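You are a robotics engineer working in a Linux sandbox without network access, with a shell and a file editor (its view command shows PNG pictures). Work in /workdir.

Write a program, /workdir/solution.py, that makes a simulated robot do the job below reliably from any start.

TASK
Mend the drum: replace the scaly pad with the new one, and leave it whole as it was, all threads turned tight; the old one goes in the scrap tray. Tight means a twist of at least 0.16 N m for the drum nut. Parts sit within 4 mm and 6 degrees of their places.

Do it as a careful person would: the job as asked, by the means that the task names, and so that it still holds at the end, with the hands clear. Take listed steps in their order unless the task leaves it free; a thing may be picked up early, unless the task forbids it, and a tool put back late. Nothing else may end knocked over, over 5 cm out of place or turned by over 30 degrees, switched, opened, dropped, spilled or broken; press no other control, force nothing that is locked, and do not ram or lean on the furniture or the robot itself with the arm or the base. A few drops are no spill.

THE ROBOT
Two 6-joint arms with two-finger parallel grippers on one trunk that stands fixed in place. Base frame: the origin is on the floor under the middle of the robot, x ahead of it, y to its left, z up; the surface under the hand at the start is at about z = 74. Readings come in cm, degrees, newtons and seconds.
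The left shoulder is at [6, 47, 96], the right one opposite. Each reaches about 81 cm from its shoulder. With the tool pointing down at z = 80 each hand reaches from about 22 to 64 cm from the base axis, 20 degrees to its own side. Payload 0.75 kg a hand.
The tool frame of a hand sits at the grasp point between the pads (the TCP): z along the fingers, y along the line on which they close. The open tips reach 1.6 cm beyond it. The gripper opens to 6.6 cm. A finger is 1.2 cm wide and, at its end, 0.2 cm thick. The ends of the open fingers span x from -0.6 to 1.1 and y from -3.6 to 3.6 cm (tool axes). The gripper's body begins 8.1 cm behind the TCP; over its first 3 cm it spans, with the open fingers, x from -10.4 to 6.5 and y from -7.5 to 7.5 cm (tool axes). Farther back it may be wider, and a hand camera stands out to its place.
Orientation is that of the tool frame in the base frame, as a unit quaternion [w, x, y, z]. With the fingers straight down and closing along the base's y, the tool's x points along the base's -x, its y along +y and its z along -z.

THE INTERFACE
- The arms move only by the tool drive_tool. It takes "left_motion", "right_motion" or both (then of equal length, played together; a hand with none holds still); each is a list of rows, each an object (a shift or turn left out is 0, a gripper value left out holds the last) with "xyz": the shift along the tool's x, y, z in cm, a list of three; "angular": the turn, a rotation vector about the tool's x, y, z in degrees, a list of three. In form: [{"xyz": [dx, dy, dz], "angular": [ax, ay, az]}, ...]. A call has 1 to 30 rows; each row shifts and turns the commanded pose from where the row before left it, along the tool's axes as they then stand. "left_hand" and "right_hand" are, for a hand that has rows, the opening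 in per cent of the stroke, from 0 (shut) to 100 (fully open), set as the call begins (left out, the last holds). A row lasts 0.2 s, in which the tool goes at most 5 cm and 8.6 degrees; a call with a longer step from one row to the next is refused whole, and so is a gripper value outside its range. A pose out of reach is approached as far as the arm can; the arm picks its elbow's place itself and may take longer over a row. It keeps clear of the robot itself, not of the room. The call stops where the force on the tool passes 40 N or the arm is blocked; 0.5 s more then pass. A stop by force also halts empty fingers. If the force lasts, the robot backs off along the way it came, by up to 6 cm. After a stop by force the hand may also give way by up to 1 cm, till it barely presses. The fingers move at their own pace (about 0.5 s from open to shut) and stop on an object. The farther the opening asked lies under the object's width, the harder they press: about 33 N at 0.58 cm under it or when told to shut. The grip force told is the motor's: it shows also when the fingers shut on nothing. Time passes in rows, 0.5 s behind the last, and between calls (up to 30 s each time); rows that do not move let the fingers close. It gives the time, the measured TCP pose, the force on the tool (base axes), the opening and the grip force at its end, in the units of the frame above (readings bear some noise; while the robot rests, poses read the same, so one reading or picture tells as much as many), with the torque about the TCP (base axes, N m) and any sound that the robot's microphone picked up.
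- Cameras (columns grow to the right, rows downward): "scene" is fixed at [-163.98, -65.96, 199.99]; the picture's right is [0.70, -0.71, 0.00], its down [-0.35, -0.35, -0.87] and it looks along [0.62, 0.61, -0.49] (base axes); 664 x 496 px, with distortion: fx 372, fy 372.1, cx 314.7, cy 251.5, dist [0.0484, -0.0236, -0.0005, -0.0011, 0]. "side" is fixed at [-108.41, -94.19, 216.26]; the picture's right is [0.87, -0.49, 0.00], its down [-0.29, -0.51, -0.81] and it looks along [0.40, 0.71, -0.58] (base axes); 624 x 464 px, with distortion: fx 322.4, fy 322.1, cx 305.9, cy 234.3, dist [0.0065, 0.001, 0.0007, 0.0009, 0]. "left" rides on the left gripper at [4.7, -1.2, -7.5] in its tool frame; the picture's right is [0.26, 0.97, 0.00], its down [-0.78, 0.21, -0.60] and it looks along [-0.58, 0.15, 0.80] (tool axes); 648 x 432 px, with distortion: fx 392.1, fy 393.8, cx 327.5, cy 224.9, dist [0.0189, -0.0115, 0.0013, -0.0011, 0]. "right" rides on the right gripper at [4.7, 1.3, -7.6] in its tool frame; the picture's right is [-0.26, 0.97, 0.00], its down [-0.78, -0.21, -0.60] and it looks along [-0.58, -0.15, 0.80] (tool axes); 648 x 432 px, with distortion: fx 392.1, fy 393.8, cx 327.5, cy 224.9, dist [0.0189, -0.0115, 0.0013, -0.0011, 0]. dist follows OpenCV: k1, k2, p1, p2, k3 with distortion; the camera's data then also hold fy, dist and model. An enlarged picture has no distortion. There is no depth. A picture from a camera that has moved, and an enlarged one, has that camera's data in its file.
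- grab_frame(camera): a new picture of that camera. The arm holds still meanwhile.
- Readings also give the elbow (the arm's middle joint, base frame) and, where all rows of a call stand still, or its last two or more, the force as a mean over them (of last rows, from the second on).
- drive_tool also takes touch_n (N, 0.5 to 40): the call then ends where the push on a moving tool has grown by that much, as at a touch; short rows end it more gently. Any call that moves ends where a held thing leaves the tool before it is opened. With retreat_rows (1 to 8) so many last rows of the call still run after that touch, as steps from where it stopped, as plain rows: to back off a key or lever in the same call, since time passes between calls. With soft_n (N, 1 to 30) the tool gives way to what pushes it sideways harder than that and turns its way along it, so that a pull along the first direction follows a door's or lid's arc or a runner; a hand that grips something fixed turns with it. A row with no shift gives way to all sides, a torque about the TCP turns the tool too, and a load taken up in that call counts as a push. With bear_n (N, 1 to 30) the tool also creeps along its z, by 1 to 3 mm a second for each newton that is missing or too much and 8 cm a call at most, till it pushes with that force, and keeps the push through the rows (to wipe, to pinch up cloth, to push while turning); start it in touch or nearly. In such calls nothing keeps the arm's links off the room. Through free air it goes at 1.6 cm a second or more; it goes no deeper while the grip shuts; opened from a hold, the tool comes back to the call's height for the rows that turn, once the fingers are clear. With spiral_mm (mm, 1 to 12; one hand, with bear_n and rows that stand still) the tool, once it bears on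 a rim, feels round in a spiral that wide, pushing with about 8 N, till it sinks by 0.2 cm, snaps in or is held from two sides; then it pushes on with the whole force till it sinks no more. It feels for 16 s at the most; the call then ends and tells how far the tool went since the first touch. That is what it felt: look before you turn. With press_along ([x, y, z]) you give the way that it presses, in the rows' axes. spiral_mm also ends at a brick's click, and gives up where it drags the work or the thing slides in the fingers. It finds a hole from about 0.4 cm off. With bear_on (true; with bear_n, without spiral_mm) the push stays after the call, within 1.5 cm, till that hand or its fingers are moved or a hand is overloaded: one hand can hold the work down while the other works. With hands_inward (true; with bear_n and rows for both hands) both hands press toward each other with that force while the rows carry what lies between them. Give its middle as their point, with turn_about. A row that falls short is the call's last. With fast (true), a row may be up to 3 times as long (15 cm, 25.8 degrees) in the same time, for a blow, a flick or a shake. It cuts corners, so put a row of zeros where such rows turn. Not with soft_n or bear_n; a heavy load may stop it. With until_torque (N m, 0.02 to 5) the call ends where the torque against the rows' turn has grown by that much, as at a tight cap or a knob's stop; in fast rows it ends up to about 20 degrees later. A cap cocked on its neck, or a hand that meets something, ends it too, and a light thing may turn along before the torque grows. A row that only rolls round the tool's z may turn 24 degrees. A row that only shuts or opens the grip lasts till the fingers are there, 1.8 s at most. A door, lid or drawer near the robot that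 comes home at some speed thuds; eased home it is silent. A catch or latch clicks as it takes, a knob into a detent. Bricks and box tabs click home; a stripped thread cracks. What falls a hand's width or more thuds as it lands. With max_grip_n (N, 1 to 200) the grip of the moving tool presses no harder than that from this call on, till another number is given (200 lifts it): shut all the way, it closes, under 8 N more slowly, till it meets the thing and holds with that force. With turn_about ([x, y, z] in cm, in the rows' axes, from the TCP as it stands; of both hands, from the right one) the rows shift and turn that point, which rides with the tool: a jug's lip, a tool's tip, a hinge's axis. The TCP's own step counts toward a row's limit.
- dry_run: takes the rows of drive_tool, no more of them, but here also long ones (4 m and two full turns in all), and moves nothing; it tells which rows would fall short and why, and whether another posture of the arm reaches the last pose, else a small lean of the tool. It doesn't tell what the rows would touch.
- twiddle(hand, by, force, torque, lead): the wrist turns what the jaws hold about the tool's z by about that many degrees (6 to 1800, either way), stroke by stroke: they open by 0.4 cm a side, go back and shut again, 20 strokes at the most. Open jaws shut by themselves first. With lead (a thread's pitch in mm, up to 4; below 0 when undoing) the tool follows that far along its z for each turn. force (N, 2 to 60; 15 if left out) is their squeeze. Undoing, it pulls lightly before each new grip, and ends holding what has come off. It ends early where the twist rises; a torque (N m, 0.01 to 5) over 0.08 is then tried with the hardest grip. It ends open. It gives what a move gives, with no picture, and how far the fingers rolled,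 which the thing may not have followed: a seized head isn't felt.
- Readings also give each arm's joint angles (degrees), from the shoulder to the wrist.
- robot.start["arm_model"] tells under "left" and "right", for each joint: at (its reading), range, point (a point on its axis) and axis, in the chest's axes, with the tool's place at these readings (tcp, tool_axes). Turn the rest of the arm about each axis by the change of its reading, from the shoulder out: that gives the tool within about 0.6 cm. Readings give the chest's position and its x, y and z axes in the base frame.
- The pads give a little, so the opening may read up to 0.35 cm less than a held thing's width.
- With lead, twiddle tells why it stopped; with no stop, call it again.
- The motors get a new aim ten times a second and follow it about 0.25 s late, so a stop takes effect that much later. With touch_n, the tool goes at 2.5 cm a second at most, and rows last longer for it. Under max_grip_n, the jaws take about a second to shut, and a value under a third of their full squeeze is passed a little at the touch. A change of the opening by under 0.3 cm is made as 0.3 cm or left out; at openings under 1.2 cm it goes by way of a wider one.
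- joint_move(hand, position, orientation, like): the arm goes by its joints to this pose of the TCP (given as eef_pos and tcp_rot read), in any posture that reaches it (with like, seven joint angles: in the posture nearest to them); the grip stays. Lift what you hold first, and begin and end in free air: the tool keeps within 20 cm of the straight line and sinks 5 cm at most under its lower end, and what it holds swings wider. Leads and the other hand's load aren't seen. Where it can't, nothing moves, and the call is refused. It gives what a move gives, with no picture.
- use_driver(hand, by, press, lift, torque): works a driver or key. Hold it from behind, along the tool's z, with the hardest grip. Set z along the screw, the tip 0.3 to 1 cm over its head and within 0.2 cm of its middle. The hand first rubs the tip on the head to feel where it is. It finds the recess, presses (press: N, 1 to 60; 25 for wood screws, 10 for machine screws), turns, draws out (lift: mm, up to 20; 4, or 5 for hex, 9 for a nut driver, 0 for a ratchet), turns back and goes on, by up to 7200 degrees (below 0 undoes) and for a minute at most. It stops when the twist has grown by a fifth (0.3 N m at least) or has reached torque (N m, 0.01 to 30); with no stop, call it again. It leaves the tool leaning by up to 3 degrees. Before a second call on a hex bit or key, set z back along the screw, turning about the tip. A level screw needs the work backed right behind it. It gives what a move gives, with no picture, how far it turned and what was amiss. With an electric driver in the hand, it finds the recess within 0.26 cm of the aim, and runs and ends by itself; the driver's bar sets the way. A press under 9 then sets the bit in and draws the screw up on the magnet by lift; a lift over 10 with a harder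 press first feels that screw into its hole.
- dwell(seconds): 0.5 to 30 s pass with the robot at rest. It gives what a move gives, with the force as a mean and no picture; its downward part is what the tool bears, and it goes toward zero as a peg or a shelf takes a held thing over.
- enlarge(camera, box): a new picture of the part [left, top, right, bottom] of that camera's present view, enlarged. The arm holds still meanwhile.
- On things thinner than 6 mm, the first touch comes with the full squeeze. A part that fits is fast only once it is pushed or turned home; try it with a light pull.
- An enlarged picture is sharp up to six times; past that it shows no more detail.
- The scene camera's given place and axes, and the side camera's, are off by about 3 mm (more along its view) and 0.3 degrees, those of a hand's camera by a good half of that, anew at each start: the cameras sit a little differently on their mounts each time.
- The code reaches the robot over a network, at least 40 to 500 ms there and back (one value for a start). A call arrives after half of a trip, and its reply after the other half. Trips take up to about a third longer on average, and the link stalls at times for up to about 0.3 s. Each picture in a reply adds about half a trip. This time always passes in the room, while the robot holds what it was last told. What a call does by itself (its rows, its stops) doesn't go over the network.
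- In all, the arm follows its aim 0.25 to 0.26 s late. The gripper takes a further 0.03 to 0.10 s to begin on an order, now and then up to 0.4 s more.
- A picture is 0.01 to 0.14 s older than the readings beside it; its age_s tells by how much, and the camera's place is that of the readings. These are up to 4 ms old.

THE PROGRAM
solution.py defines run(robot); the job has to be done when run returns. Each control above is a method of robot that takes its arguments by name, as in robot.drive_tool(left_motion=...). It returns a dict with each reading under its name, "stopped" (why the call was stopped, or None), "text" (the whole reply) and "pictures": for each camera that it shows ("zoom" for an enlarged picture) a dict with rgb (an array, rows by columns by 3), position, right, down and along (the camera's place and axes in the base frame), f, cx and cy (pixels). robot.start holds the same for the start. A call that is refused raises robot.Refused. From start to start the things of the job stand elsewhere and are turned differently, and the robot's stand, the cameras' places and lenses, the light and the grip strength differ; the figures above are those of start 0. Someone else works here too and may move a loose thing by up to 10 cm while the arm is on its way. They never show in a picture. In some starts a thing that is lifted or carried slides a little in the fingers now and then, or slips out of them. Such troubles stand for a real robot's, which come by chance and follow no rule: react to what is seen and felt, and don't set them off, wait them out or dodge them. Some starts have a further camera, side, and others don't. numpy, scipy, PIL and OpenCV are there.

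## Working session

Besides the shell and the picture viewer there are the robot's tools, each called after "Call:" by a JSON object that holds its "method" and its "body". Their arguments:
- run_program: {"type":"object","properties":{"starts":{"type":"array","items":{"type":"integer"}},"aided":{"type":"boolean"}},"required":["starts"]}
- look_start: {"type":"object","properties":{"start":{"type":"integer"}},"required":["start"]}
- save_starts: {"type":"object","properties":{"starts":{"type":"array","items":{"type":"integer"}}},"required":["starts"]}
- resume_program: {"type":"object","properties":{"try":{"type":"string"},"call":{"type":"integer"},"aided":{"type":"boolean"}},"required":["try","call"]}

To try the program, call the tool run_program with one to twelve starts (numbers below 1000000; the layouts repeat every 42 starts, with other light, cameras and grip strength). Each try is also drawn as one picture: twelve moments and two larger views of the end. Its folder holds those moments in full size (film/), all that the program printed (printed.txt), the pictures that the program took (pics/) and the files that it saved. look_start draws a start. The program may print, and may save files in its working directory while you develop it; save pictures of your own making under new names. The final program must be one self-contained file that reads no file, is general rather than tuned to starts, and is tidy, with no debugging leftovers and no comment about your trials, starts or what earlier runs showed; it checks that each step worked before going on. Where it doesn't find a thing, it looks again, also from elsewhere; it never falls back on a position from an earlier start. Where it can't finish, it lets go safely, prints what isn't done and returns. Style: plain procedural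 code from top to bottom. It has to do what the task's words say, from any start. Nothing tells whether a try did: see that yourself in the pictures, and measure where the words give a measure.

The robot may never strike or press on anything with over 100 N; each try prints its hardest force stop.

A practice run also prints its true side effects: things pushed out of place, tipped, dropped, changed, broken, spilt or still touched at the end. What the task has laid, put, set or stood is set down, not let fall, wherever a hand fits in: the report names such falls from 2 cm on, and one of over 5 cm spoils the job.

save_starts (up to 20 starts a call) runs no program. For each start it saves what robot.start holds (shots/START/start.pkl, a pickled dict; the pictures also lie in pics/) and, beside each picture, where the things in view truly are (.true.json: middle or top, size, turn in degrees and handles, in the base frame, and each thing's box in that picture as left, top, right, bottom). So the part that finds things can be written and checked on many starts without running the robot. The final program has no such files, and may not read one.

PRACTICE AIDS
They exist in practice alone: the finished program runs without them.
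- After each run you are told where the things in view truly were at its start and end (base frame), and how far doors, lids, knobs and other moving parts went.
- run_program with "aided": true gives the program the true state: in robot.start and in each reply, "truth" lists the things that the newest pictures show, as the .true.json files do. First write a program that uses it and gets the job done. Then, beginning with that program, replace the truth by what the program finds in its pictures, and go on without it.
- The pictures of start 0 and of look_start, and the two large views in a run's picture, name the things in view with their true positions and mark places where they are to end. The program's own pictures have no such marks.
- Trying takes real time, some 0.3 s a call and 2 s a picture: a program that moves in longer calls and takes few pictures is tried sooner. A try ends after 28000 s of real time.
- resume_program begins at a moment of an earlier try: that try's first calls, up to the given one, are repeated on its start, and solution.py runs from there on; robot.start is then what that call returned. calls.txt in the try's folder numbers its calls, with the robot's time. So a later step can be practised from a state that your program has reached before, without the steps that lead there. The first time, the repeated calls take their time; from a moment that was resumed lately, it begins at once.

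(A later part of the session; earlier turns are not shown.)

```bash
cd /workdir; cat src/h_fasten.py src/j_job.py
```

```text
# ---------------------------------------------------------------- bush and nut

def hold_down(arm):
    """Press on the wheel with the shut fingers, from the side."""
    yaw = bearing(arm, arm.drum) + 25 * arm.side
    p, rot = arm.drum + 3.5 * UP - 4.9 * heading(yaw), pointing(yaw, 69)
    go_over(arm, p - 9 * heading(yaw) + 3 * UP, rot, opening=0)
    reach(arm, p, rot, 1.5)
    settle(arm, p, rot, .25, .4, 3)
    if dive(arm, 2., 2 * TOUCH):
        raise Trouble('the second hand missed the wheel')


def withdraw(arm):
    ease(arm, .5)
    p, rot = pose(arm)
    reach(arm, p - 10 * rot[:, 2], rot)
    rest(arm)


def pull_bush(arm):
    """Pull the bush off its pin while the other hand keeps the drum in its nest."""
    foot = on_axle(arm, BUSH.seat)
    try:
        hold_down(arm.mate)
        hover(arm, BUSH, foot, working(arm, foot))
        pinch(arm, BUSH, foot, UPRIGHT, working(arm, foot))
        link.heard = ''
        for _ in range(14):
            heave(arm, .5)
            if 'pop' in link.heard or held_foot(arm)[2] > foot[2] + 1:
                break
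        lift_off(arm)
    finally:
        withdraw(arm.mate)


def press_home(arm):
    """Push the bush down till it snaps in."""
    for _ in range(20):
        if 'snap' in link.heard:
            return
        if load(arm) > 6 * TOUCH:
            break
        heave(arm, -.4)
    raise Trouble('the bush does not snap in')


def roll(arm, angle, lead=0., per_row=24, **options):
    """Turn the hand clockwise about its own axis, and follow a thread of that lead."""
    count = int(abs(angle) / per_row) + 1
    return drive(arm, [{'xyz': [0, 0, lead * angle / 360 / count], 'angular': [0, 0, angle / count]}] * count, **options)


def wound(arm):
    """How far the wrist is turned clockwise."""
    return -arm.side * joints(arm)[5]


def torque(arm):
    """The torque (N m) against a clockwise turn."""
    return -pose(arm)[1][:, 2] @ link.now[arm.name + '_wrist_torque']


def nut_rise(arm):
    """How far the nut stands above its seat, seen at a slant."""
    for swing in (0, 20, -20):
        view = view_from(arm, on_axle(arm, NUT.seat + 1), 15, 17, swing)
        wheel = locate(view, WHEEL, arm.drum, 2, ON_DRUM, stack([], [COLLAR, NUT]))
        if wheel:
            seat = wheel.p + (NUT.seat - WHEEL.seat) * wheel.rot[:, 2]
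            fits = [fit([view], NUT, seat + up * UP, wheel.rot, ON_AXLE, (5, 3, 2)) for up in np.arange(0, 1, .2)]
            nut = best_of(fits)
            if nut.support > FAIR and has_colour(view, NUT, nut.p):
                return nut.p[2] - seat[2]
    raise Trouble('the nut is not seen on the axle')


def over_nut(arm, up):
    reach(arm, on_axle(arm, NUT.seat + up + 3.6), working(arm, arm.drum), 1.5, opening=NUT.width + 1.6)
    reach(arm, on_axle(arm, NUT.seat + up + 2.), pointing(bearing(arm, arm.drum), 0), 1.)


def grip_nut(arm, up, angle):
    """Grip the nut from straight above, with the wrist wound to the given angle."""
    roll(arm, angle - wound(arm))
    rot = pose(arm)[1]
    rot = turn(np.degrees(np.cross(rot[:, 2], -UP))) @ rot
    settle(arm, on_axle(arm, NUT.seat + up + 1.7), rot, .12, .2, 6)
    close_on(arm, NUT, on_axle(arm, NUT.seat + up))


def leave_nut(arm):
    roll(arm, -wound(arm))
    reach(arm, on_axle(arm, PIN_TOP + 3), working(arm, arm.drum), 1.5)


def unscrew(arm):
    """Turn the nut till it rests on the end of the thread."""
    up = nut_rise(arm)
    for _ in range(3):
        over_nut(arm, up)
        for _ in range(max(2, int(np.ceil((NUT_RUN - up) / THREAD * 360 / 300 + 1.8)))):
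            grip_nut(arm, up, 150)
            roll(arm, -300, THREAD)
            open_on(arm, 1.6)
            up = min(up + THREAD * 300 / 360, NUT_RUN)
        leave_nut(arm)
        up = nut_rise(arm)
        if up > NUT_RUN - .2:
            return
    raise Trouble('the nut does not come up the thread')


def turn_tight(arm, idle):
    """Turn the gripped nut on in small steps while it resists. True once it has taken the twist asked for."""
    firm = 0
    for step in range(12):
        extra = torque(arm) - idle
        firm += extra > TIGHT
        if firm == 3 or firm == 2 and extra > TIGHT + .08 or extra > 2 * TIGHT:
            return True
        if extra < .04 and step > 2 or wound(arm) > 160:
            break
        roll(arm, 3.5, THREAD)
    return firm > 1


def run_down(arm, up):
    """Turn the nut down its thread, stroke by stroke. True once it is tight."""
    free_torques = [.07] * 3
    for _ in range(12):
        grip_nut(arm, up, -150)
        tight = False
        for _ in range(20):
            fast, before, idle = up > 2.5 * THREAD, wound(arm), np.median(free_torques)
            done = roll(arm, min(120 - before, 100 if fast else 15), THREAD, 24 if fast else 15, until_torque=.2)
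            up -= THREAD * (wound(arm) - before) / 360
            if done and torque(arm) < idle + .07:
                free_torques.append(torque(arm))
            else:
                tight = turn_tight(arm, idle)
            if tight or wound(arm) > 112:
                break
        open_on(arm, 1.6)
        if tight:
            return True
    return False


def tighten(arm):
    if not see_on_axle(arm, NUT):
        raise Trouble('the nut is not on the axle')
    up = nut_rise(arm)
    over_nut(arm, up)
    tight = run_down(arm, up)
    leave_nut(arm)
    if not tight:
        raise Trouble('the nut does not get tight')
    if nut_rise(arm) > .3:
        raise Trouble('the nut jams above its seat')


# ---------------------------------------------------------------- the job

def fetch(arm, part):
    """Get a part into the hand, from the axle or from wherever else it is."""
    wheel = off_axle(arm, part.place) < 4 and see_on_axle(arm, part)
    if not wheel:
        pick_up(arm, part)
        return
    part.fallen = False
    if part is BUSH:
        pull_bush(arm)
        return
    if part is NUT:
        unscrew(arm)
    foot = on_axle(arm, part.seat + NUT_RUN * (part is NUT))
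    hover(arm, part, foot, working(arm, foot))
    pinch(arm, part, foot, wheel.rot, working(arm, foot))
    lift_off(arm)


def park(arm, part):
    """Take a part off the drum and stand it on the table. One that has fallen where it can't be got at
    is left there till the pads have been moved."""
    choose_places(arm, ORDER[:ORDER.index(part) + 1])
    try:
        fetch(arm, part)
        set_down(arm)
    except Astray as trouble:
        if not part.fallen:
            raise
        print('Left for later:', trouble)


def put_back(arm, part):
    """Put a part back on the drum."""
    fetch(arm, part)
    link.heard = ''
    put_on(arm, part.seat + NUT_RUN * (part is NUT))
    if part is BUSH:
        press_home(arm)
    let_go(arm)
    if not see_on_axle(arm, part):
        part.fallen = True
        raise Trouble('the %s is not on its seat' % part.name)


def free_hand(arm):
    """Put down what the hand still holds, and rise clear."""
    if arm.holds and arm.holds.part in ORDER:
        foot = held_foot(arm)
        if off_axle(arm, foot) < 1 and foot[2] < PIN_TOP - arm.holds.part.mouth - .5:
            let_go(arm)
        else:
            go_up(arm, 3)
            set_down(arm)
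    elif arm.holds and off_axle(arm, held_foot(arm)) < 3 and held_foot(arm)[2] < PAD.seat + 2:
        leave_pad(arm)
    elif arm.holds:
        raise_pad(arm)
        stand_pad(arm)
    if link.now[arm.name + '_opening'] > .3:
        grip(arm, link.now[arm.name + '_opening'] + 1)
    p, rot = pose(arm)
    travel(arm, at_height(p, max(p[2], CARRY)), rot, 2.)


def recover(arm):
    for _ in range(2):
        try:
            return free_hand(arm)
        except Trouble as trouble:
            print('Mishap:', trouble)


def persist(step, arm, *parts):
    """Do a step. Where it goes wrong, free the hand and begin it anew from what is then seen."""
    for tries_left in range(7, -1, -1):
        try:
            return step(arm, *parts)
        except Trouble as trouble:
            print('Mishap:', trouble)
            recover(arm)
            if not tries_left:
                raise


def survey(arm):
    """Calibrate an arm on the drum. The left one also finds the new pad, the right one the tray."""
    calibrate([arm, arm.mate], arm)
    if arm.name == 'left':
        PAD.place = PAD.home = search(arm, PAD, at_height(arm.drum + [0, 25, 0], BOARD), 22, ON_TABLE).p
    else:
        find_tray(arm)
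    rest(arm)


def prepare(left, right):
    """Get both arms ready. Gives the one that is nearer to the drum."""
    for arm in (left, right):
        persist(find_fingers, arm)
    for arm in (left, right):
        persist(rest, arm)
    for arm in (left, right):
        persist(survey, arm)
    worker = min((left, right), key=lambda arm: np.linalg.norm(arm.drum - arm.shoulder))
    for part in ORDER + [OLD_PAD]:
        part.place = on_axle(worker, part.seat)
    return worker


def job_list(left, right, worker):
    """The job in its order: words for each step, the function that does it, the arm, and the part."""
    job = [('take off the ' + part.name, park, worker, part) for part in ORDER[::-1]]
    job += [('put the scaly pad into the tray', scrap_pad, right), ('fit the new pad', fit_pad, left)]
    for part in ORDER:
        job.append(('put back the ' + part.name, put_back, worker, part))
        if part is NUT:
            job.append(('tighten the drum nut', tighten, worker))
    return job


def run(robot):
    link.robot, link.now = robot, robot.start
    left, right = new_arm('left', robot.start), new_arm('right', robot.start)
    left.mate, right.mate = right, left
    for part in ORDER + [PAD, OLD_PAD]:
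        part.fallen, part.missed, part.home, part.axes = False, False, None, UPRIGHT
    job = job_list(left, right, None)
    try:
        job = job_list(left, right, prepare(left, right))
        while job:
            _, step, arm, *parts = job[0]
            persist(step, arm, *parts)
            job.pop(0)
            if not job or job[0][2] is not arm:
                persist(rest, arm)
    except Trouble as trouble:
        print('Stopped, as %s.' % trouble)
        for arm in (left, right):
            recover(arm)
    print('Not done: ' + '; '.join(words for words, *_ in job) if job else 'The drum is mended.')
```

```bash
cd /workdir; cat src/i_pads.py src/e_survey.py src/d_calib.py; cat mk.sh; cat dev_tail.py
```

```text
# ---------------------------------------------------------------- finding the pads

def stencil(view, pad):
    """The view with nothing left in it but what has the pad's colour and, for the scaly pad, its mottling."""
    alike = np.linalg.norm(tint(cv2.medianBlur(np.uint8(view.image), 9).astype(np.float32)) - pad.tint, axis=2) < .21
    if pad is OLD_PAD:
        shade = np.log(view.image.mean(2) + 4)
        flecks = cv2.GaussianBlur(shade, (0, 0), 1.5) - cv2.GaussianBlur(shade, (0, 0), 3)
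        alike &= cv2.blur(np.float32(np.abs(flecks) > .0055), (13, 13)) > .42
    solid = cv2.morphologyEx(cv2.medianBlur(np.uint8(255 * alike), 11), cv2.MORPH_CLOSE, np.ones((9, 9)))
    solid = cv2.morphologyEx(solid, cv2.MORPH_OPEN, cv2.getStructuringElement(cv2.MORPH_ELLIPSE, (19, 19)))
    return SimpleNamespace(**dict(vars(view), image=np.dstack([cv2.GaussianBlur(np.float32(solid), (0, 0), 2)] * 3), grain=4))


def overlap(mask, found):
    """The share of a fitted pad's outside that lies on the stencil, less the share of a band round it that does."""
    ends = np.vstack([circle(0, 0, PAD.face[0], z, 32)[0] for z in (0, 12)])
    inside, hollow = np.zeros((2,) + mask.covered.shape, np.uint8)
    for image, points in ((inside, ends), (hollow, circle(0, 0, PAD.bore, 12, 32)[0])):
        pixels = np.clip(project(mask, found.p + points @ found.rot.T), -5000, 5000)
        cv2.fillConvexPoly(image, cv2.convexHull(pixels.astype(np.int32)), 1)
    on, free = mask.image[..., 0] / 255, mask.covered == 0
    wall, band = free & (inside > hollow), free & (cv2.dilate(inside, np.ones((31, 31))) > inside)
    return (on * wall).sum() / max(wall.sum(), 1) - (on * band).sum() / max(band.sum(), 1)


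def guess_poses(view, mask):
    """Feet and axes of pads, at all slants, that are drawn onto the largest patch of the stencil."""
    filled = cv2.GaussianBlur(mask.image[..., 0] * (view.covered == 0), (0, 0), 40)
    ray = view.axes @ np.r_[(cv2.minMaxLoc(filled)[3] - view.centre) / view.focal, 1]
    slants = [(BOARD + 7, yaw, tilt) for tilt, step in ((0, 360), (25, 60), (55, 40), (85, 30)) for yaw in range(0, 360, step)]
    slants += [(CAGE_TOP + 4, yaw, tilt) for _, yaw, tilt in slants[:7]]
    hull, poses = SimpleNamespace(solids=PAD.solids, rings=[]), []
    for z, yaw, tilt in slants:
        rot = turn(tilt * heading(yaw))
        middle = view.eye + ray * (z - view.eye[2]) / ray[2]
        rough = fit([mask], hull, middle - 6 * rot[:, 2], rot, (4, 4, .1, .3, .3, .3), (50, 36, 24))
        rough = fit([mask], hull, rough.p, rough.rot, (4, 4, 2, 5, 5, 5), (20, 14, 8))
        poses.append((rough.p, rough.rot))
    return poses


def fit_slanted(view, mask, foot, rot):
    """Fit a pad with its top toward the camera. Ends that are seen edge-on match any line, and don't count."""
    if rot[:, 2] @ (view.eye - foot - 6 * rot[:, 2]) < 0:
        foot, rot = foot + 12 * rot[:, 2], rot @ UPTURNED
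    found = fit([view], PAD, foot, rot, COCKED, (12, 9, 6, 4, 3, 2, 2))
    ray = view.eye - found.p - 12 * found.rot[:, 2]
    found.overlap = overlap(mask, found) * (abs(found.rot[:, 2] @ ray) > .08 * np.linalg.norm(ray))
    found.merit = found.support + found.overlap
    return found


def locate_pad(view, pad):
    """Find a pad where it is expected, else at whatever place and slant. None if it isn't seen."""
    mask = stencil(view, pad)
    fits = [fit([view], pad, pad.place + shift, pad.axes, ON_DRUM, (12, 9, 6, 4, 3, 2)) for shift in ROUND_ABOUT[:12]]
    best = best_of(fits)
    if best.support > GOOD and best.seen > .8 and overlap(mask, best) > .3:
        return best
    if np.count_nonzero(mask.image[..., 0] > 128) < 3000:
        return None
    fits = [fit_slanted(view, mask, *start) for start in [(best.p, best.rot)] + guess_poses(view, mask)]
    for shift, tip in np.random.default_rng(0).normal(size=(90, 2, 3)):
        fits.sort(key=lambda found: -found.merit)
        near = fits[int(tip[2] ** 2)]
        rot = turn(7 * tip) @ near.rot
        fits.append(fit_slanted(view, mask, near.p + 12 * (near.rot - rot)[:, 2] + .8 * shift, rot))
    best = best_of(fits)
    return best if best.support > .62 and best.overlap > .5 and best.seen > .6 else None


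def find_pad(arm, pad):
    """Search ever farther round the place where a pad was last, from changing sides."""
    middle = pad.place + 6 * pad.axes[:, 2]
    for number, shift in enumerate(ROUND_ABOUT[[0, 0, 0, 3, 4, 1, 2, 8, 9, 10, 11, 12, 13]]):
        gaze = at_height(middle + 10 * shift, min(middle[2] + 6 * pad.axes[2, 2], CAGE_TOP + 3))
        if in_reach(arm, gaze, 5):
            found = locate_pad(view_from(arm, gaze, 0, 36, (0, 40, -40)[number % 3]), pad)
            if found:
                return found
    raise Trouble('the %s was not found' % pad.name)


def see_pad(arm, pad):
    """Measure a pad's place and axes, till it is found where it was expected."""
    for _ in range(5):
        found = find_pad(arm, pad)
        axes = found.rot
        if axes[2, 2] < 0:
            found.p, axes = found.p + 12 * axes[:, 2], axes @ UPTURNED
        axes = UPRIGHT if axes[2, 2] > .997 else axes
        moved = np.linalg.norm(found.p + 6 * axes[:, 2] - pad.place - 6 * pad.axes[:, 2])
        same_slant = abs(axes[:, 2] @ pad.axes[:, 2]) > .98
        pad.place, pad.axes, pad.missed = found.p, axes, pad.missed and moved < 1
        if moved < 2 and same_slant:
            return
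    raise Trouble('the %s could not be measured' % pad.name)


# ---------------------------------------------------------------- moving the pads

def wall_grip(yaw, pitch, side):
    """From an upright pad's foot to the tool that pinches its wall on one side, and the tool's axes."""
    rot = pointing(yaw, pitch)
    wall = 5.15 * heading(yaw + 90 * side)
    return at_height(wall - rot @ [.05, 0, .6], 10.45 + heading(abs(pitch)) @ [1.6, .9, 0]), rot


def usual_grip(arm):
    """The grip with which a pad gets on and off the cage, given as other_grip() gives one."""
    yaw = bearing(arm, arm.drum)
    for _ in range(3):
        yaw = bearing(arm, arm.drum + 5.15 * heading(yaw + 90 * arm.side))
    for pitch in range(30, 61, 3):
        offset, rot = wall_grip(yaw, pitch, arm.side)
        if stretch(arm, at_height(arm.drum, PAD_CARRY) + offset, rot) < 58.3:
            break
    return (offset, rot), rot, (offset, rot)


def other_grip(arm, pad):
    """A grip for a pad that is askew or astray, the tool's axes once the pad is upright, and the same grip
    turned for standing it at its home. The pad's place and axes are then those with the gripped end as its top."""
    ends = [(pad.place, pad.axes), (pad.place + 12 * pad.axes[:, 2], pad.axes @ UPTURNED)]
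    ways = [(foot, axes, yaw, pitch, side) for foot, axes in ends if axes[2, 2] > -.35
            for yaw in range(0, 360, 20) for pitch in (30, 45, 58, 0, -25, -42) for side in (1, -1)]
    ways.sort(key=lambda way: (way[1] @ pointing(*way[2:4]))[2, 2])
    for foot, axes, yaw, pitch, side in ways:
        offset, rot = wall_grip(yaw, pitch, side)
        p, take, top = foot + axes @ offset, axes @ rot, PAD_CARRY + offset[2]
        before, after = p + 3 * axes[:, 2], at_height(p, top) if off_axle(arm, foot) < 6 else p + 7 * UP
        to_pad = [(before + 7 * UP, take), (before, take), (p, take), (after, take)]
        if take[2, 2] > -.4 or min(p[2] - 2, *(p + BODY @ take.T)[:, 2]) < BOARD + 4 or not can_go(arm, to_pad):
            continue
        for swing in (0, 45, -45, 90, -90):
            level, leave = wall_grip(bearing(arm, pad.home) + swing, pitch, side)
            for upright in (leave, pointing(bearing(arm, p), pitch)):
                route = to_pad + [(at_height(p, top), upright), (at_height(pad.home + level, top), leave),
                                  (pad.home + level, leave)]
                room = min(min(clearance(arm, pad, *step), finger_room(arm, pad, *step)) for step in route)
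                if room > .8 and can_go(arm, route):
                    pad.place, pad.axes = foot, axes
                    return (offset, rot), upright, (level, leave)
    raise Trouble('the %s lies where it cannot be gripped' % pad.name)


def pinch_pad(arm, pad, usual):
    """Take a pad that has just been measured by its wall. False if it wasn't there to be taken."""
    (offset, rot), upright, level = usual_grip(arm) if usual else other_grip(arm, pad)
    p, rot, axis = pad.place + pad.axes @ offset, pad.axes @ rot, pad.axes[:, 2]
    if usual:
        go_over(arm, p + 3 * axis, rot, opening=3.3)
    else:
        reach(arm, p + 3 * axis + 7 * UP, rot)
        reach(arm, p + 3 * axis, rot, opening=4.5)
    settle(arm, p + 2.6 * axis, rot, .2, .5, 3)
    if off_axle(arm, pad.place) > 6 and not pad.missed:
        pad.missed = fit([blurred(look(arm))], pad, pad.place, pad.axes, ON_TABLE, (6, 4, 3, 2)).support < .7
        if pad.missed:
            return False
    reach(arm, p + .3 * axis, rot, 1.)
    settle(arm, p, rot, .1, .15, 6)
    p, rot = pose(arm)
    width = grip(arm, 0, pad.squeeze if off_axle(arm, pad.place) < 6 else 9 if usual else 25)
    arm.holds = SimpleNamespace(part=pad, p=rot.T @ (pad.place - p), rot=rot.T @ pad.axes, least=.5,
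                                upright=upright, level=level)
    if not 1 < width < 2.3:
        leave_pad(arm)
    return arm.holds is not None


def leave_pad(arm):
    ease(arm)
    (p, rot), pad = pose(arm), arm.holds.part
    pad.place, pad.axes, arm.holds = held_foot(arm), rot @ arm.holds.rot, None
    grip(arm, 3.3)
    reach(arm, p + 4 * pad.axes[:, 2] - 1.5 * rot[:, 2], rot, 1.)
    reach(arm, at_height(p + 4 * pad.axes[:, 2] - 4 * rot[:, 2], max(p[2] + 8, PIN_TOP + 4)), rot)


def raise_pad(arm):
    """Lift the held pad straight up, off the cage if it is on it, then set it upright, higher than the axle."""
    (p, rot), foot = pose(arm), held_foot(arm)
    top, clear = at_height(p, PAD_CARRY + arm.holds.level[0][2]), p + 7 * UP
    if off_axle(arm, foot) < 6:
        sag = PAD.face[0] * np.linalg.norm((rot @ arm.holds.rot)[:2, 2])
        if not slide(arm, at_height(p, min(p[2] + max(3, CAGE_TOP + .7 + sag - foot[2]), top[2])), rot):
            leave_pad(arm)
            raise Trouble('a pad is stuck on the cage')
        clear = top
    reach(arm, clear, rot, 1.)
    reach(arm, top, arm.holds.upright, 1.5)


def stand_pad(arm):
    """Carry the raised pad to its home and stand it there."""
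    pad, (offset, rot) = arm.holds.part, arm.holds.level
    reach(arm, at_height(pad.home, PAD_CARRY) + offset, rot, 2.)
    reach(arm, pad.home + offset + 4.5 * UP, rot, 2.)
    settle(arm, pad.home + offset + 1.2 * UP, rot, .3, .4, 4)
    pad.fallen = dive(arm, 2.5)
    leave_pad(arm)


def slip_on(arm):
    """Carry the raised pad to the cage and let it down to its seat. The firm grip that keeps it from swinging
    also squashes its bore, so that grip is relaxed once the cage's rim steadies the pad."""
    offset, rot = arm.holds.level
    reach(arm, on_axle(arm, PAD_CARRY) + offset, rot, 2.)
    reach(arm, on_axle(arm, CAGE_TOP + 1.7) + offset, rot, 1.5)
    settle(arm, on_axle(arm, CAGE_TOP + .7) + offset, rot, .1, .3, 8)
    dive(arm, 2.)
    ease(arm)
    grip(arm, 1.6, 3)
    if slide(arm, on_axle(arm, PAD.seat + .4) + offset, rot):
        dive(arm, 1.5, 1.5 * TOUCH)
    if held_foot(arm)[2] > PAD.seat + 2:
        raise Trouble('the new pad catches on the cage')
    PAD.fallen = False
    leave_pad(arm)


def stands_at(pad, place, leeway):
    return pad.axes is UPRIGHT and np.linalg.norm(pad.place - place) < leeway and abs(pad.place[2] - place[2]) < 1.5


def scrap_pad(arm):
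    """Stand the old pad in the scrap tray."""
    for _ in range(6):
        see_pad(arm, OLD_PAD)
        find_tray(arm)
        if stands_at(OLD_PAD, OLD_PAD.home, 4.5) and not OLD_PAD.fallen:
            return
        usual = stands_at(OLD_PAD, on_axle(arm, PAD.seat), 2) or stands_at(OLD_PAD, OLD_PAD.home, 6)
        if pinch_pad(arm, OLD_PAD, usual):
            raise_pad(arm)
            stand_pad(arm)
    raise Trouble('the scaly pad does not get into the tray')


def fit_pad(arm):
    """Put the new pad on the cage. If it is found askew or astray, stand it down first for a fresh grip."""
    for _ in range(8):
        see_pad(arm, PAD)
        if stands_at(PAD, on_axle(arm, PAD.seat), .9) and not PAD.fallen:
            return
        ready = stands_at(PAD, PAD.home, 12) and off_axle(arm, PAD.place) > 12.5
        if pinch_pad(arm, PAD, ready or stands_at(PAD, on_axle(arm, PAD.seat), 2)):
            raise_pad(arm)
            if ready:
                slip_on(arm)
            else:
                stand_pad(arm)
    raise Trouble('the new pad does not go onto the cage')


# ---------------------------------------------------------------- the surroundings

def bare_table(views, centre):
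    """A map round centre: its places, and how far from each the smooth, bare table top goes on."""
    bare, rough = False, False
    for view in views:
        places, colours, free = plan(view, centre, 24, .5)
        free = cv2.erode(free.astype(np.uint8), np.ones((3, 3)), borderValue=0) > 0
        shades, tints = np.log(colours + 4), tint(colours)
        slope = np.hypot(cv2.Sobel(shades, cv2.CV_32F, 1, 0), cv2.Sobel(shades, cv2.CV_32F, 0, 1)).max(2) / 8
        near = free & (np.linalg.norm(places - centre, axis=2) < 11) & (np.linalg.norm(tints - TABLE_TINT, axis=2) < .4)
        usual = np.median(tints[near], axis=0) if near.any() else TABLE_TINT
        bare = bare | free & (np.linalg.norm(tints - usual, axis=2) < .08)
        rough = rough | free & (slope > .014)
    return places, .5 * cv2.distanceTransform(cv2.medianBlur(np.uint8(bare & ~rough), 3), cv2.DIST_L2, 5)


def choose_places(arm, parts, margin=3.5):
    """Give each part a free place on the table beside the board, with that margin if there is so much.
    Where none is seen, the parts keep the places they have."""
    centre = at_height(arm.drum + [0, 52 * arm.side, 0], TABLE)
    views = []
    for swing in (-12, 12, 0, -25, 25):
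        target = at_height(arm.shoulder + 36 * heading(bearing(arm, centre) + swing), TABLE)
        views.append(view_from(arm, target, -10, 40))
        places, room = bare_table(views, centre)
        away = np.linalg.norm((places - arm.shoulder)[..., :2], axis=2)
        room *= (places[..., 0] > 31) & (away > 28) & (away < 50) & (np.linalg.norm((places - PAD.place)[..., :2], axis=2) > 18)
        for other in ORDER:
            if other not in parts:
                taken = other.home if other.home is not None and off_axle(arm, other.place) < 4 else other.place
                room = np.minimum(room, np.linalg.norm(places - taken, axis=2) - other.face[0] - 1)
        chosen = []
        for part in sorted(parts, key=lambda part: -part.face[0]):
            size = part.face[0]
            score = np.minimum(room - size, margin) - .04 * np.abs(away - 31 - 2 * size)
            best = np.unravel_index(score.argmax(), score.shape)
            if room[best] > size + 2:
                chosen.append((part, places[best]))
            room = np.minimum(room, np.linalg.norm(places - places[best], axis=2) - size - 1)
        if len(views) > 1 and len(chosen) == len(parts):
            for part, place in chosen:
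                part.home = place
            return
    if any(part.home is None for part in parts):
        raise Trouble('there is no free place on the table for the parts')


def search(arm, part, foot, radius, play):
    """Find an upright part near a place, looking from further sides if need be."""
    for x, y in ((0, 0), (0, 1), (0, -1), (1, 0), (-1, 0), (1, 1), (1, -1)):
        target = foot + part.face[1] * UP + .6 * radius * np.array([x, y, 0])
        found = locate(view_from(arm, target, 0, 20 + 2.6 * part.face[0]), part, foot, radius, play)
        if found and found.seen > .55:
            return found
    raise Trouble('the %s was not found' % part.name)


def find_tray(arm):
    """Make the middle of the scrap tray's floor the old pad's home. If that pad now hides it, the home stays."""
    for x, y in ((0, 26), (0, 33), (0, 19), (7, 26), (-7, 26)):
        centre = at_height(arm.drum + [x, y * arm.side, 0], BOARD + 2.2)
        places, colours, free = plan(view_from(arm, centre, -5, 42), centre, 26, .4)
        red = np.uint8(free & (np.linalg.norm(tint(colours) - TRAY_TINT, axis=2) < .42))
        count, labels, stats, _ = cv2.connectedComponentsWithStats(cv2.morphologyEx(red, cv2.MORPH_OPEN, np.ones((3, 3))))
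        if count > 1:
            patch = places[labels == 1 + stats[1:, cv2.CC_STAT_AREA].argmax()]
            middle, size, _ = cv2.minAreaRect(patch[:, :2].astype(np.float32))
            if 16.5 < min(size) and max(size) < 22:
                OLD_PAD.home = at_height(middle, BOARD + .4)
                return
    if OLD_PAD.home is None:
        raise Trouble('the scrap tray was not found')


# ---------------------------------------------------------------- calibration

def note_sighting(arm, view, wheel):
    arm.sightings.append((view.q, view.rot.T @ (wheel.p - view.tcp), view.rot.T @ wheel.rot[:, 2]))


def sighted(arm, sighting, offset):
    """The wheel's foot and axis by one sighting, if the joints read wrong by offset."""
    q, foot, axis = sighting
    p, rot, _ = forward(arm, q + offset)
    return p + rot @ foot, rot @ axis


def fit_offsets(arms):
    """Find the errors of the joint readings that make all sightings show one upright wheel."""
    def misses(x):
        result = [x[2:] / 1.8]
        for arm, offset in zip(arms, x[2:].reshape(-1, 6)):
            for sighting in arm.sightings:
                foot, axis = sighted(arm, sighting, offset)
                result += [(foot - [x[0], x[1], WHEEL.seat]) / .1, axis[:2] / .006]
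        return np.concatenate(result)

    first = sighted(arms[0], arms[0].sightings[0], arms[0].offset)[0]
    x = least_squares(misses, np.r_[first[:2], np.zeros(6 * len(arms))], loss='soft_l1', f_scale=2).x
    for arm, offset in zip(arms, x[2:].reshape(-1, 6)):
        arm.offset = offset
        arm.drum = sighted(arm, arm.sightings[-1], offset)[0]
    return misses(x)


def view_from(arm, target, pitch, distance, swing=0):
    """Look at target from that distance, with the fingers raised by at least pitch."""
    ray = arm.eye_axes @ [0, -.2, .98]
    for pitch in range(pitch, 65, 3):
        rot = pointing(bearing(arm, target) + swing, pitch)
        p = target - rot @ (distance * ray + arm.eye)
        if stretch(arm, p, rot) < 57.5:
            break
    try:
        go_over(arm, p, rot, opening=STROKE)
    except OutOfReach:
        pass
    return look(arm)


def find_drum(arms, arm):
    """Search the table for the drum's wheel, and calibrate the arm on a first view of it."""
    gazes = [other.drum for other in arms if other.drum is not None]
    gazes += [np.array([x, y, WHEEL.seat]) for x, y in ((41, 0), (41, -15), (41, 15), (30, 0), (54, 0))]
    for gaze in gazes:
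        view = view_from(arm, gaze, 0, 36)
        wheel = locate(view, WHEEL, gaze, 16, UNKNOWN, stack(ORDER[1:], []))
        if wheel and wheel.seen > .6:
            note_sighting(arm, view, wheel)
            fit_offsets([other for other in arms if other.sightings])
            return
    raise Trouble('the drum was not found')


def calibrate(arms, arm):
    rest_of_stack = stack(ORDER[1:], [])
    arm.sightings, arm.offset = [], np.zeros(6)
    find_drum(arms, arm)
    for pitch, distance, swing in ((24, 25, 0), (5, 27, -30 * arm.side), (5, 27, 30 * arm.side), (0, 24, 0)):
        view = view_from(arm, arm.drum + 1.2 * UP, pitch, distance, swing)
        wheel = locate(view, WHEEL, arm.drum, 4, UNKNOWN, rest_of_stack)
        if wheel:
            note_sighting(arm, view, wheel)
            fit_offsets([other for other in arms if other.sightings])
    if len(arm.sightings) < 3:
        raise Trouble('the %s arm could not be calibrated' % arm.name)
#!/bin/bash
cd /workdir; cat src/[a-y]_*.py > sol.py; cat sol.py ${1:-exp.py} dev_tail.py > solution.py; python3 -m pyflakes sol.py 2>/dev/null; python3 -c "import ast;ast.parse(open('solution.py').read())"


# ======== development wrapper ========
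import pickle, time, functools, os
np.set_printoptions(precision=2, suppress=True, linewidth=200)
class Log:
    def __init__(s, robot):
        s.robot = robot; s.n = 0; s.start = robot.start; s.Refused = robot.Refused; s.truth = {}
        s.f = open('log.pkl', 'wb'); s.put(0, 'start', {}, robot.start)
    def put(s, n, name, k, r):
        d = dict(r)
        if 'pictures' in d:
            d['pictures'] = {c: dict(p, rgb=cv2.imencode('.png', p['rgb'])[1]) for c, p in d['pictures'].items()}
        if name in ('grab_frame', 'enlarge') and hasattr(link, 'arms'):
            d['arms'] = {a.name: dict(offset=a.offset, eye=getattr(a, 'eye', None), drum=a.drum, holds=a.holds and dict(vars(a.holds), part=a.holds.part.name)) for a in link.arms}
        d['where'] = list(STACK)
        pickle.dump((n, name, k, d), s.f); s.f.flush()
        for t in r.get('truth') or []: s.truth[t['name']] = t
    def __getattr__(s, name):
        f = getattr(s.robot, name)
        def g(**k):
            s.n += 1
            r = f(**k); s.put(s.n, name, k, r)
            ex = [l for l in r['text'].split('\n') if l.startswith(('heard', 'stopped')) or 'out of reach' in l]
            if ex: note('!!', [e[:170] for e in ex])
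            return r
        return g
STACK = []
NOTES = open('notes.txt', 'w')
def short(x):
    if isinstance(x, SimpleNamespace):
        if hasattr(x, 'support'): return '<%s t%s seen %.2f sup %.2f>' % (x.p, np.round(np.degrees(x.rot[:2, 2]), 1), x.seen, x.support)
        return getattr(x, 'name', '_')
    if isinstance(x, (list, tuple)): return '[' + ','.join(short(y) for y in x) + ']'
    if isinstance(x, np.ndarray) and x.size > 6: return 'M'
    if isinstance(x, (float, np.floating)): return '%.2f' % x
    return str(x)
def note(*a):
    NOTES.write('%4d %6.1f %s%s\n' % (link.robot.n, link.now['clock'], ' ' * len(STACK), ' '.join(x if isinstance(x, str) else short(x) if not isinstance(x, list) else str(x) for x in a))); NOTES.flush()
def trace(name, enter=False, after=None):
    f = globals()[name]
    @functools.wraps(f)
    def g(*a, **k):
        if enter: note('>', name, short(a))
        STACK.append(name); n0 = link.robot.n
        try: r = f(*a, **k)
        except Trouble as e:
            STACK.pop(); note('x', name, repr(e)); raise
        STACK.pop(); note(name, '' if enter else short(a), '->', short(r), '(%d)' % (link.robot.n - n0), after(r, *a) if after else '')
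        return r
    globals()[name] = g
def tru(name):
    t = link.robot.truth.get(name)
    return '%s %s t%s' % (name, t['centre'], t['tilt']) if t else ''
def miss(r, arm, p, rot, *a):
    P, R = pose(arm); return 'miss %s %s' % (P - p, np.round(turn_vector(R @ rot.T), 1))
for n in TRACE_ENTER:
    if n in globals(): trace(n, True)
trace('locate', after=lambda r, v, part, *a: tru(part.name)); trace('refit', after=lambda r, v, part, *a: tru(getattr(part, 'name', '')))
trace('roll', after=lambda r, arm, *a: 'j5 %.0f twist %.2f load %.1f %s' % (wound(arm), torque(arm), load(arm), pose(arm)[0])); trace('see_held', after=lambda r, arm, *a: '%s %s' % (arm.holds.p, np.round(np.degrees(arm.holds.rot[:2, 2]), 1)))
trace('locate_pad', after=lambda r, v, part, *a: tru(part.name)); trace('settle', after=miss); trace('travel', after=miss); trace('grip', after=lambda r, arm, *a: link.now[arm.name + '_grip_force'])
trace('dive', after=lambda r, arm, *a: '%s load %.1f' % (pose(arm)[0], load(arm))); trace('ease', after=lambda r, arm, *a: '%s load %.1f' % (pose(arm)[0], load(arm)))
trace('fit_offsets', after=lambda r, arms: ' '.join('%s %s' % (a.offset, a.drum) for a in arms) + ' maxres %.1f' % abs(r[6 * len(arms):]).max())
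_run = globals().get('run'); _new_arm = new_arm
def new_arm(*a):
    arm = _new_arm(*a); link.arms = [x for x in getattr(link, 'arms', []) if x.name != arm.name] + [arm]; return arm
def run(robot):
    log = Log(robot); link.robot = log; link.now = robot.start; t = time.process_time()
    try: (globals().get('experiment') or _run)(log)
    finally: print('calls', log.n, 'clock', link.now['clock'], 'cpu %.0f' % (time.process_time() - t))
```

```bash
cd /workdir; python3 tmp/slips.py 046 049 054 055 059 060 063 2>&1 | tail -70; cat ed.py; cat exp.py | head -30; cat nt.sh
```

```text
046_start26 OK  446 drum nut ['put_on', 'thread_on'] rows 8 ['8'] [ 31.  67. 102.] -> ([31.5, 67.7, 74.7], 0) 0
046_start35 OK  310 new pad ['fit_pad', 'raise_pad'] rows 16 ['16'] [ 38.  42. 112.] -> ([34.7, 37.3, 81.2], 0) 5
046_start47 OK  273 scaly pad ['raise_pad', 'slide'] rows 3 ['3'] [40. -5. 93.] -> ([36.4, -1.0, 83.4], 0) 5
046_start47 OK  292 scaly pad ['raise_pad', 'slide'] rows 2 ['1'] [41. -5. 93.] -> ([36.4, -1.1, 83.4], 0) 6
046_start47 OK  311 scaly pad ['raise_pad', 'slide'] rows 2 ['1'] [41. -5. 97.] -> ([36.4, -1.0, 83.4], 0) 6
046_start49 OK  155 drum nut ['park', 'unscrew'] rows 13 [] [41.  3. 95.] -> ([41.2, 4.5, 94.0], 2) 2
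049_start61 OK  264 end wheel ['park', 'set_down'] rows 4 ['3'] [49. 56. 79.] -> ([49.3, 55.7, 75.4], 0) 0
049_start61 OK  457 thrust collar ['put_on', 'thread_on'] rows 16 ['1'] [ 38.  48. 102.] -> ([37.7, 49.4, 74.5], 0) 1
049_start63 OK  402 thrust collar ['put_on', 'thread_on'] rows 8 ['8'] [ 38.  48. 102.] -> ([38.2, 48.5, 74.5], 0) 0
049_start65 OK  484 drum nut ['mount', 'pick_up'] rows 6 ['6'] [44. 51. 80.] -> ([43.2, 50.6, 74.7], 0) 1
049_start66 OK  237 thrust collar ['park', 'set_down'] rows 8 ['8'] [36. 59. 80.] -> ([35.8, 58.8, 74.5], 0) 0
054_start72 BAD 168 drum nut ['park', 'unscrew'] rows 13 ['8'] [43.  5. 95.] -> ([41.7, 3.8, 93.9], 0) 2
054_start72 BAD 363 new pad ['slip_on', 'slide'] rows 3 ['1'] [46.  8. 99.] -> ([41.5, 3.8, 83.4], 0) 6
055_start75 BAD 169 drum nut ['park', 'set_down'] rows 18 ['5'] [ 37. -20. 102.] -> ([18.8, -20.3, 75.9], 0) 18
055_start77 OK  363 end wheel ['mount', 'pick_up'] rows 4 ['4'] [49. 60. 82.] -> ([48.8, 59.8, 75.4], 0) 0
055_start79 OK  449 thrust collar ['put_on', 'thread_on'] rows 8 ['8'] [ 38.  49. 100.] -> ([38.0, 48.6, 74.5], 0) 0
055_start81 OK  167 drum nut ['lift_off', 'slide'] rows 2 ['2'] [37.  5. 98.] -> ([36.5, 4.0, 93.9], 0) 1
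055_start81 OK  184 drum nut ['park', 'unscrew'] rows 13 ['6'] [38.  6. 95.] -> ([36.5, 4.0, 93.9], 0) 2
055_start87 OK  156 drum nut ['park', 'unscrew'] rows 13 ['5'] [43.  6. 95.] -> ([41.5, 4.0, 93.9], 0) 2
059_start93 OK  174 drum nut ['park', 'set_down'] rows 8 ['8'] [ 36. -60.  80.] -> ([36.2, -60.4, 74.7], 0) 0
059_start96 OK  155 drum nut ['park', 'unscrew'] rows 13 ['7'] [43.  5. 95.] -> ([41.5, 3.9, 93.9], 0) 2
059_start96 OK  184 drum nut ['park', 'unscrew'] rows 13 ['5'] [43.  5. 95.] -> ([41.5, 3.9, 93.9], 0) 2
059_start96 OK  209 drum nut ['park', 'unscrew'] rows 13 ['7'] [43.  6. 95.] -> ([41.5, 3.9, 93.9], 0) 2
059_start98 OK  568 drum nut ['put_on', 'thread_on'] rows 20 ['8'] [ 36.  39. 101.] -> ([35.4, 44.0, 74.7], 0) 5
059_start99 OK  216 thrust collar ['park', 'set_down'] rows 7 ['7'] [ 31. -67.  80.] -> ([31.0, -66.9, 74.5], 0) 0
059_start99 OK  617 drum nut ['put_on', 'thread_on'] rows 8 ['1'] [ 52. -65.  81.] -> ([47.8, -63.7, 75.4], 90) 4
060_start104 OK  185 drum nut ['park', 'set_down'] rows 8 ['7'] [ 34. -65.  84.] -> ([33.9, -65.3, 74.7], 0) 0
060_start108 BAD 268 end wheel ['park', 'set_down'] rows 7 ['5'] [49. 56. 88.] -> ([49.6, 43.2, 75.4], 180) 12
063_start112 BAD 180 drum nut ['park', 'set_down'] rows 8 ['7'] [ 37. -61.  85.] -> ([37.4, -60.1, 74.7], 0) 1
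063_start112 BAD 210 drum nut ['park', 'set_down'] rows 3 ['3'] [ 40. -47.  78.] -> ([36.4, -46.4, 74.7], 180) 3
063_start113 BAD 183 drum nut ['park', 'set_down'] rows 20 ['6'] [ 39.  20. 102.] -> ([79.8, 27.6, 75.4], 90) 41
063_start114 OK  492 drum nut ['put_on', 'thread_on'] rows 8 ['5'] [36. 59. 91.] -> ([38.8, 43.8, 74.7], 0) 15
063_start114 OK  524 drum nut ['pick_up', 'rescue'] rows 13 ['5'] [35. 56. 85.] -> ([35.3, 56.0, 74.7], 0) 0
063_start119 OK  389 thrust collar ['put_on', 'thread_on'] rows 8 ['7'] [36. 61. 98.] -> ([35.9, 60.1, 74.5], 0) 1
063_start120 OK  147 drum nut ['park', 'unscrew'] rows 13 ['6'] [35. -0. 95.] -> ([36.5, -1.0, 93.9], 0) 2
063_start120 OK  452 thrust collar ['put_on', 'thread_on'] rows 8 ['8'] [ 36. -47. 102.] -> ([34.8, -46.9, 74.5], 0) 1
063_start123 OK  170 drum nut ['park', 'lift_off'] rows 1 [] [ 36.   5. 102.] -> ([36.5, 4.0, 93.9], 0) 1
def sub(f,a,b,cnt=1):
    f='/workdir/src/'+f+('' if f.endswith('.py') else '.py'); s=open(f).read(); assert a in s,(f,a); open(f,'w').write(s.replace(a,b,cnt))
def between(f,a,b,new):
    f='/workdir/src/'+f+('' if f.endswith('.py') else '.py'); s=open(f).read(); i=s.index(a); j=s.index(b,i) if b else len(s); open(f,'w').write(s[:i]+new+s[j:])
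TRACE_ENTER = ['calibrate', 'choose_places', 'search', 'find_tray', 'nut_rise', 'see_on_axle', 'pinch', 'lift_off', 'set_down', 'pick_up', 'thread_on', 'put_on', 'hold_down', 'pull_bush', 'unscrew', 'tighten', 'press_home', 'pinch_pad', 'scrap_pad', 'fit_pad', 'hover', 'turn_tight', 'let_go', 'slide', 'park', 'put_back', 'free_hand', 'hunt', 'examine', 'rescue', 'see_pad', 'raise_pad', 'stand_pad', 'slip_on']
#!/bin/bash
# nt.sh DIR(run_start, e.g. 030_start1) from to [all]
f=$(ls -d runs/$1 2>/dev/null || ls -d runs/$1* | head -1)/notes.txt
awk -v a=$2 -v b=$3 '$1>=a && $1<=b' $f | sed -E -e 's/\[1,1,0.50,2,2,10\]/D/; s/\[1,1,0.30,1,1,10\]/T/; s/(refit \[_,[^,]*,\[[^]]*\]).* ->/\1 ->/; s/  */ /g; s/\[ /[/g; s/ \(0\)//; s/,M//' | if [ -z "$4" ]; then grep -v " travel .*True\| > \|let_go\| grip .*,[1-9]\| settle .*None\| roll "; else cat; fi | cut -c1-170
```

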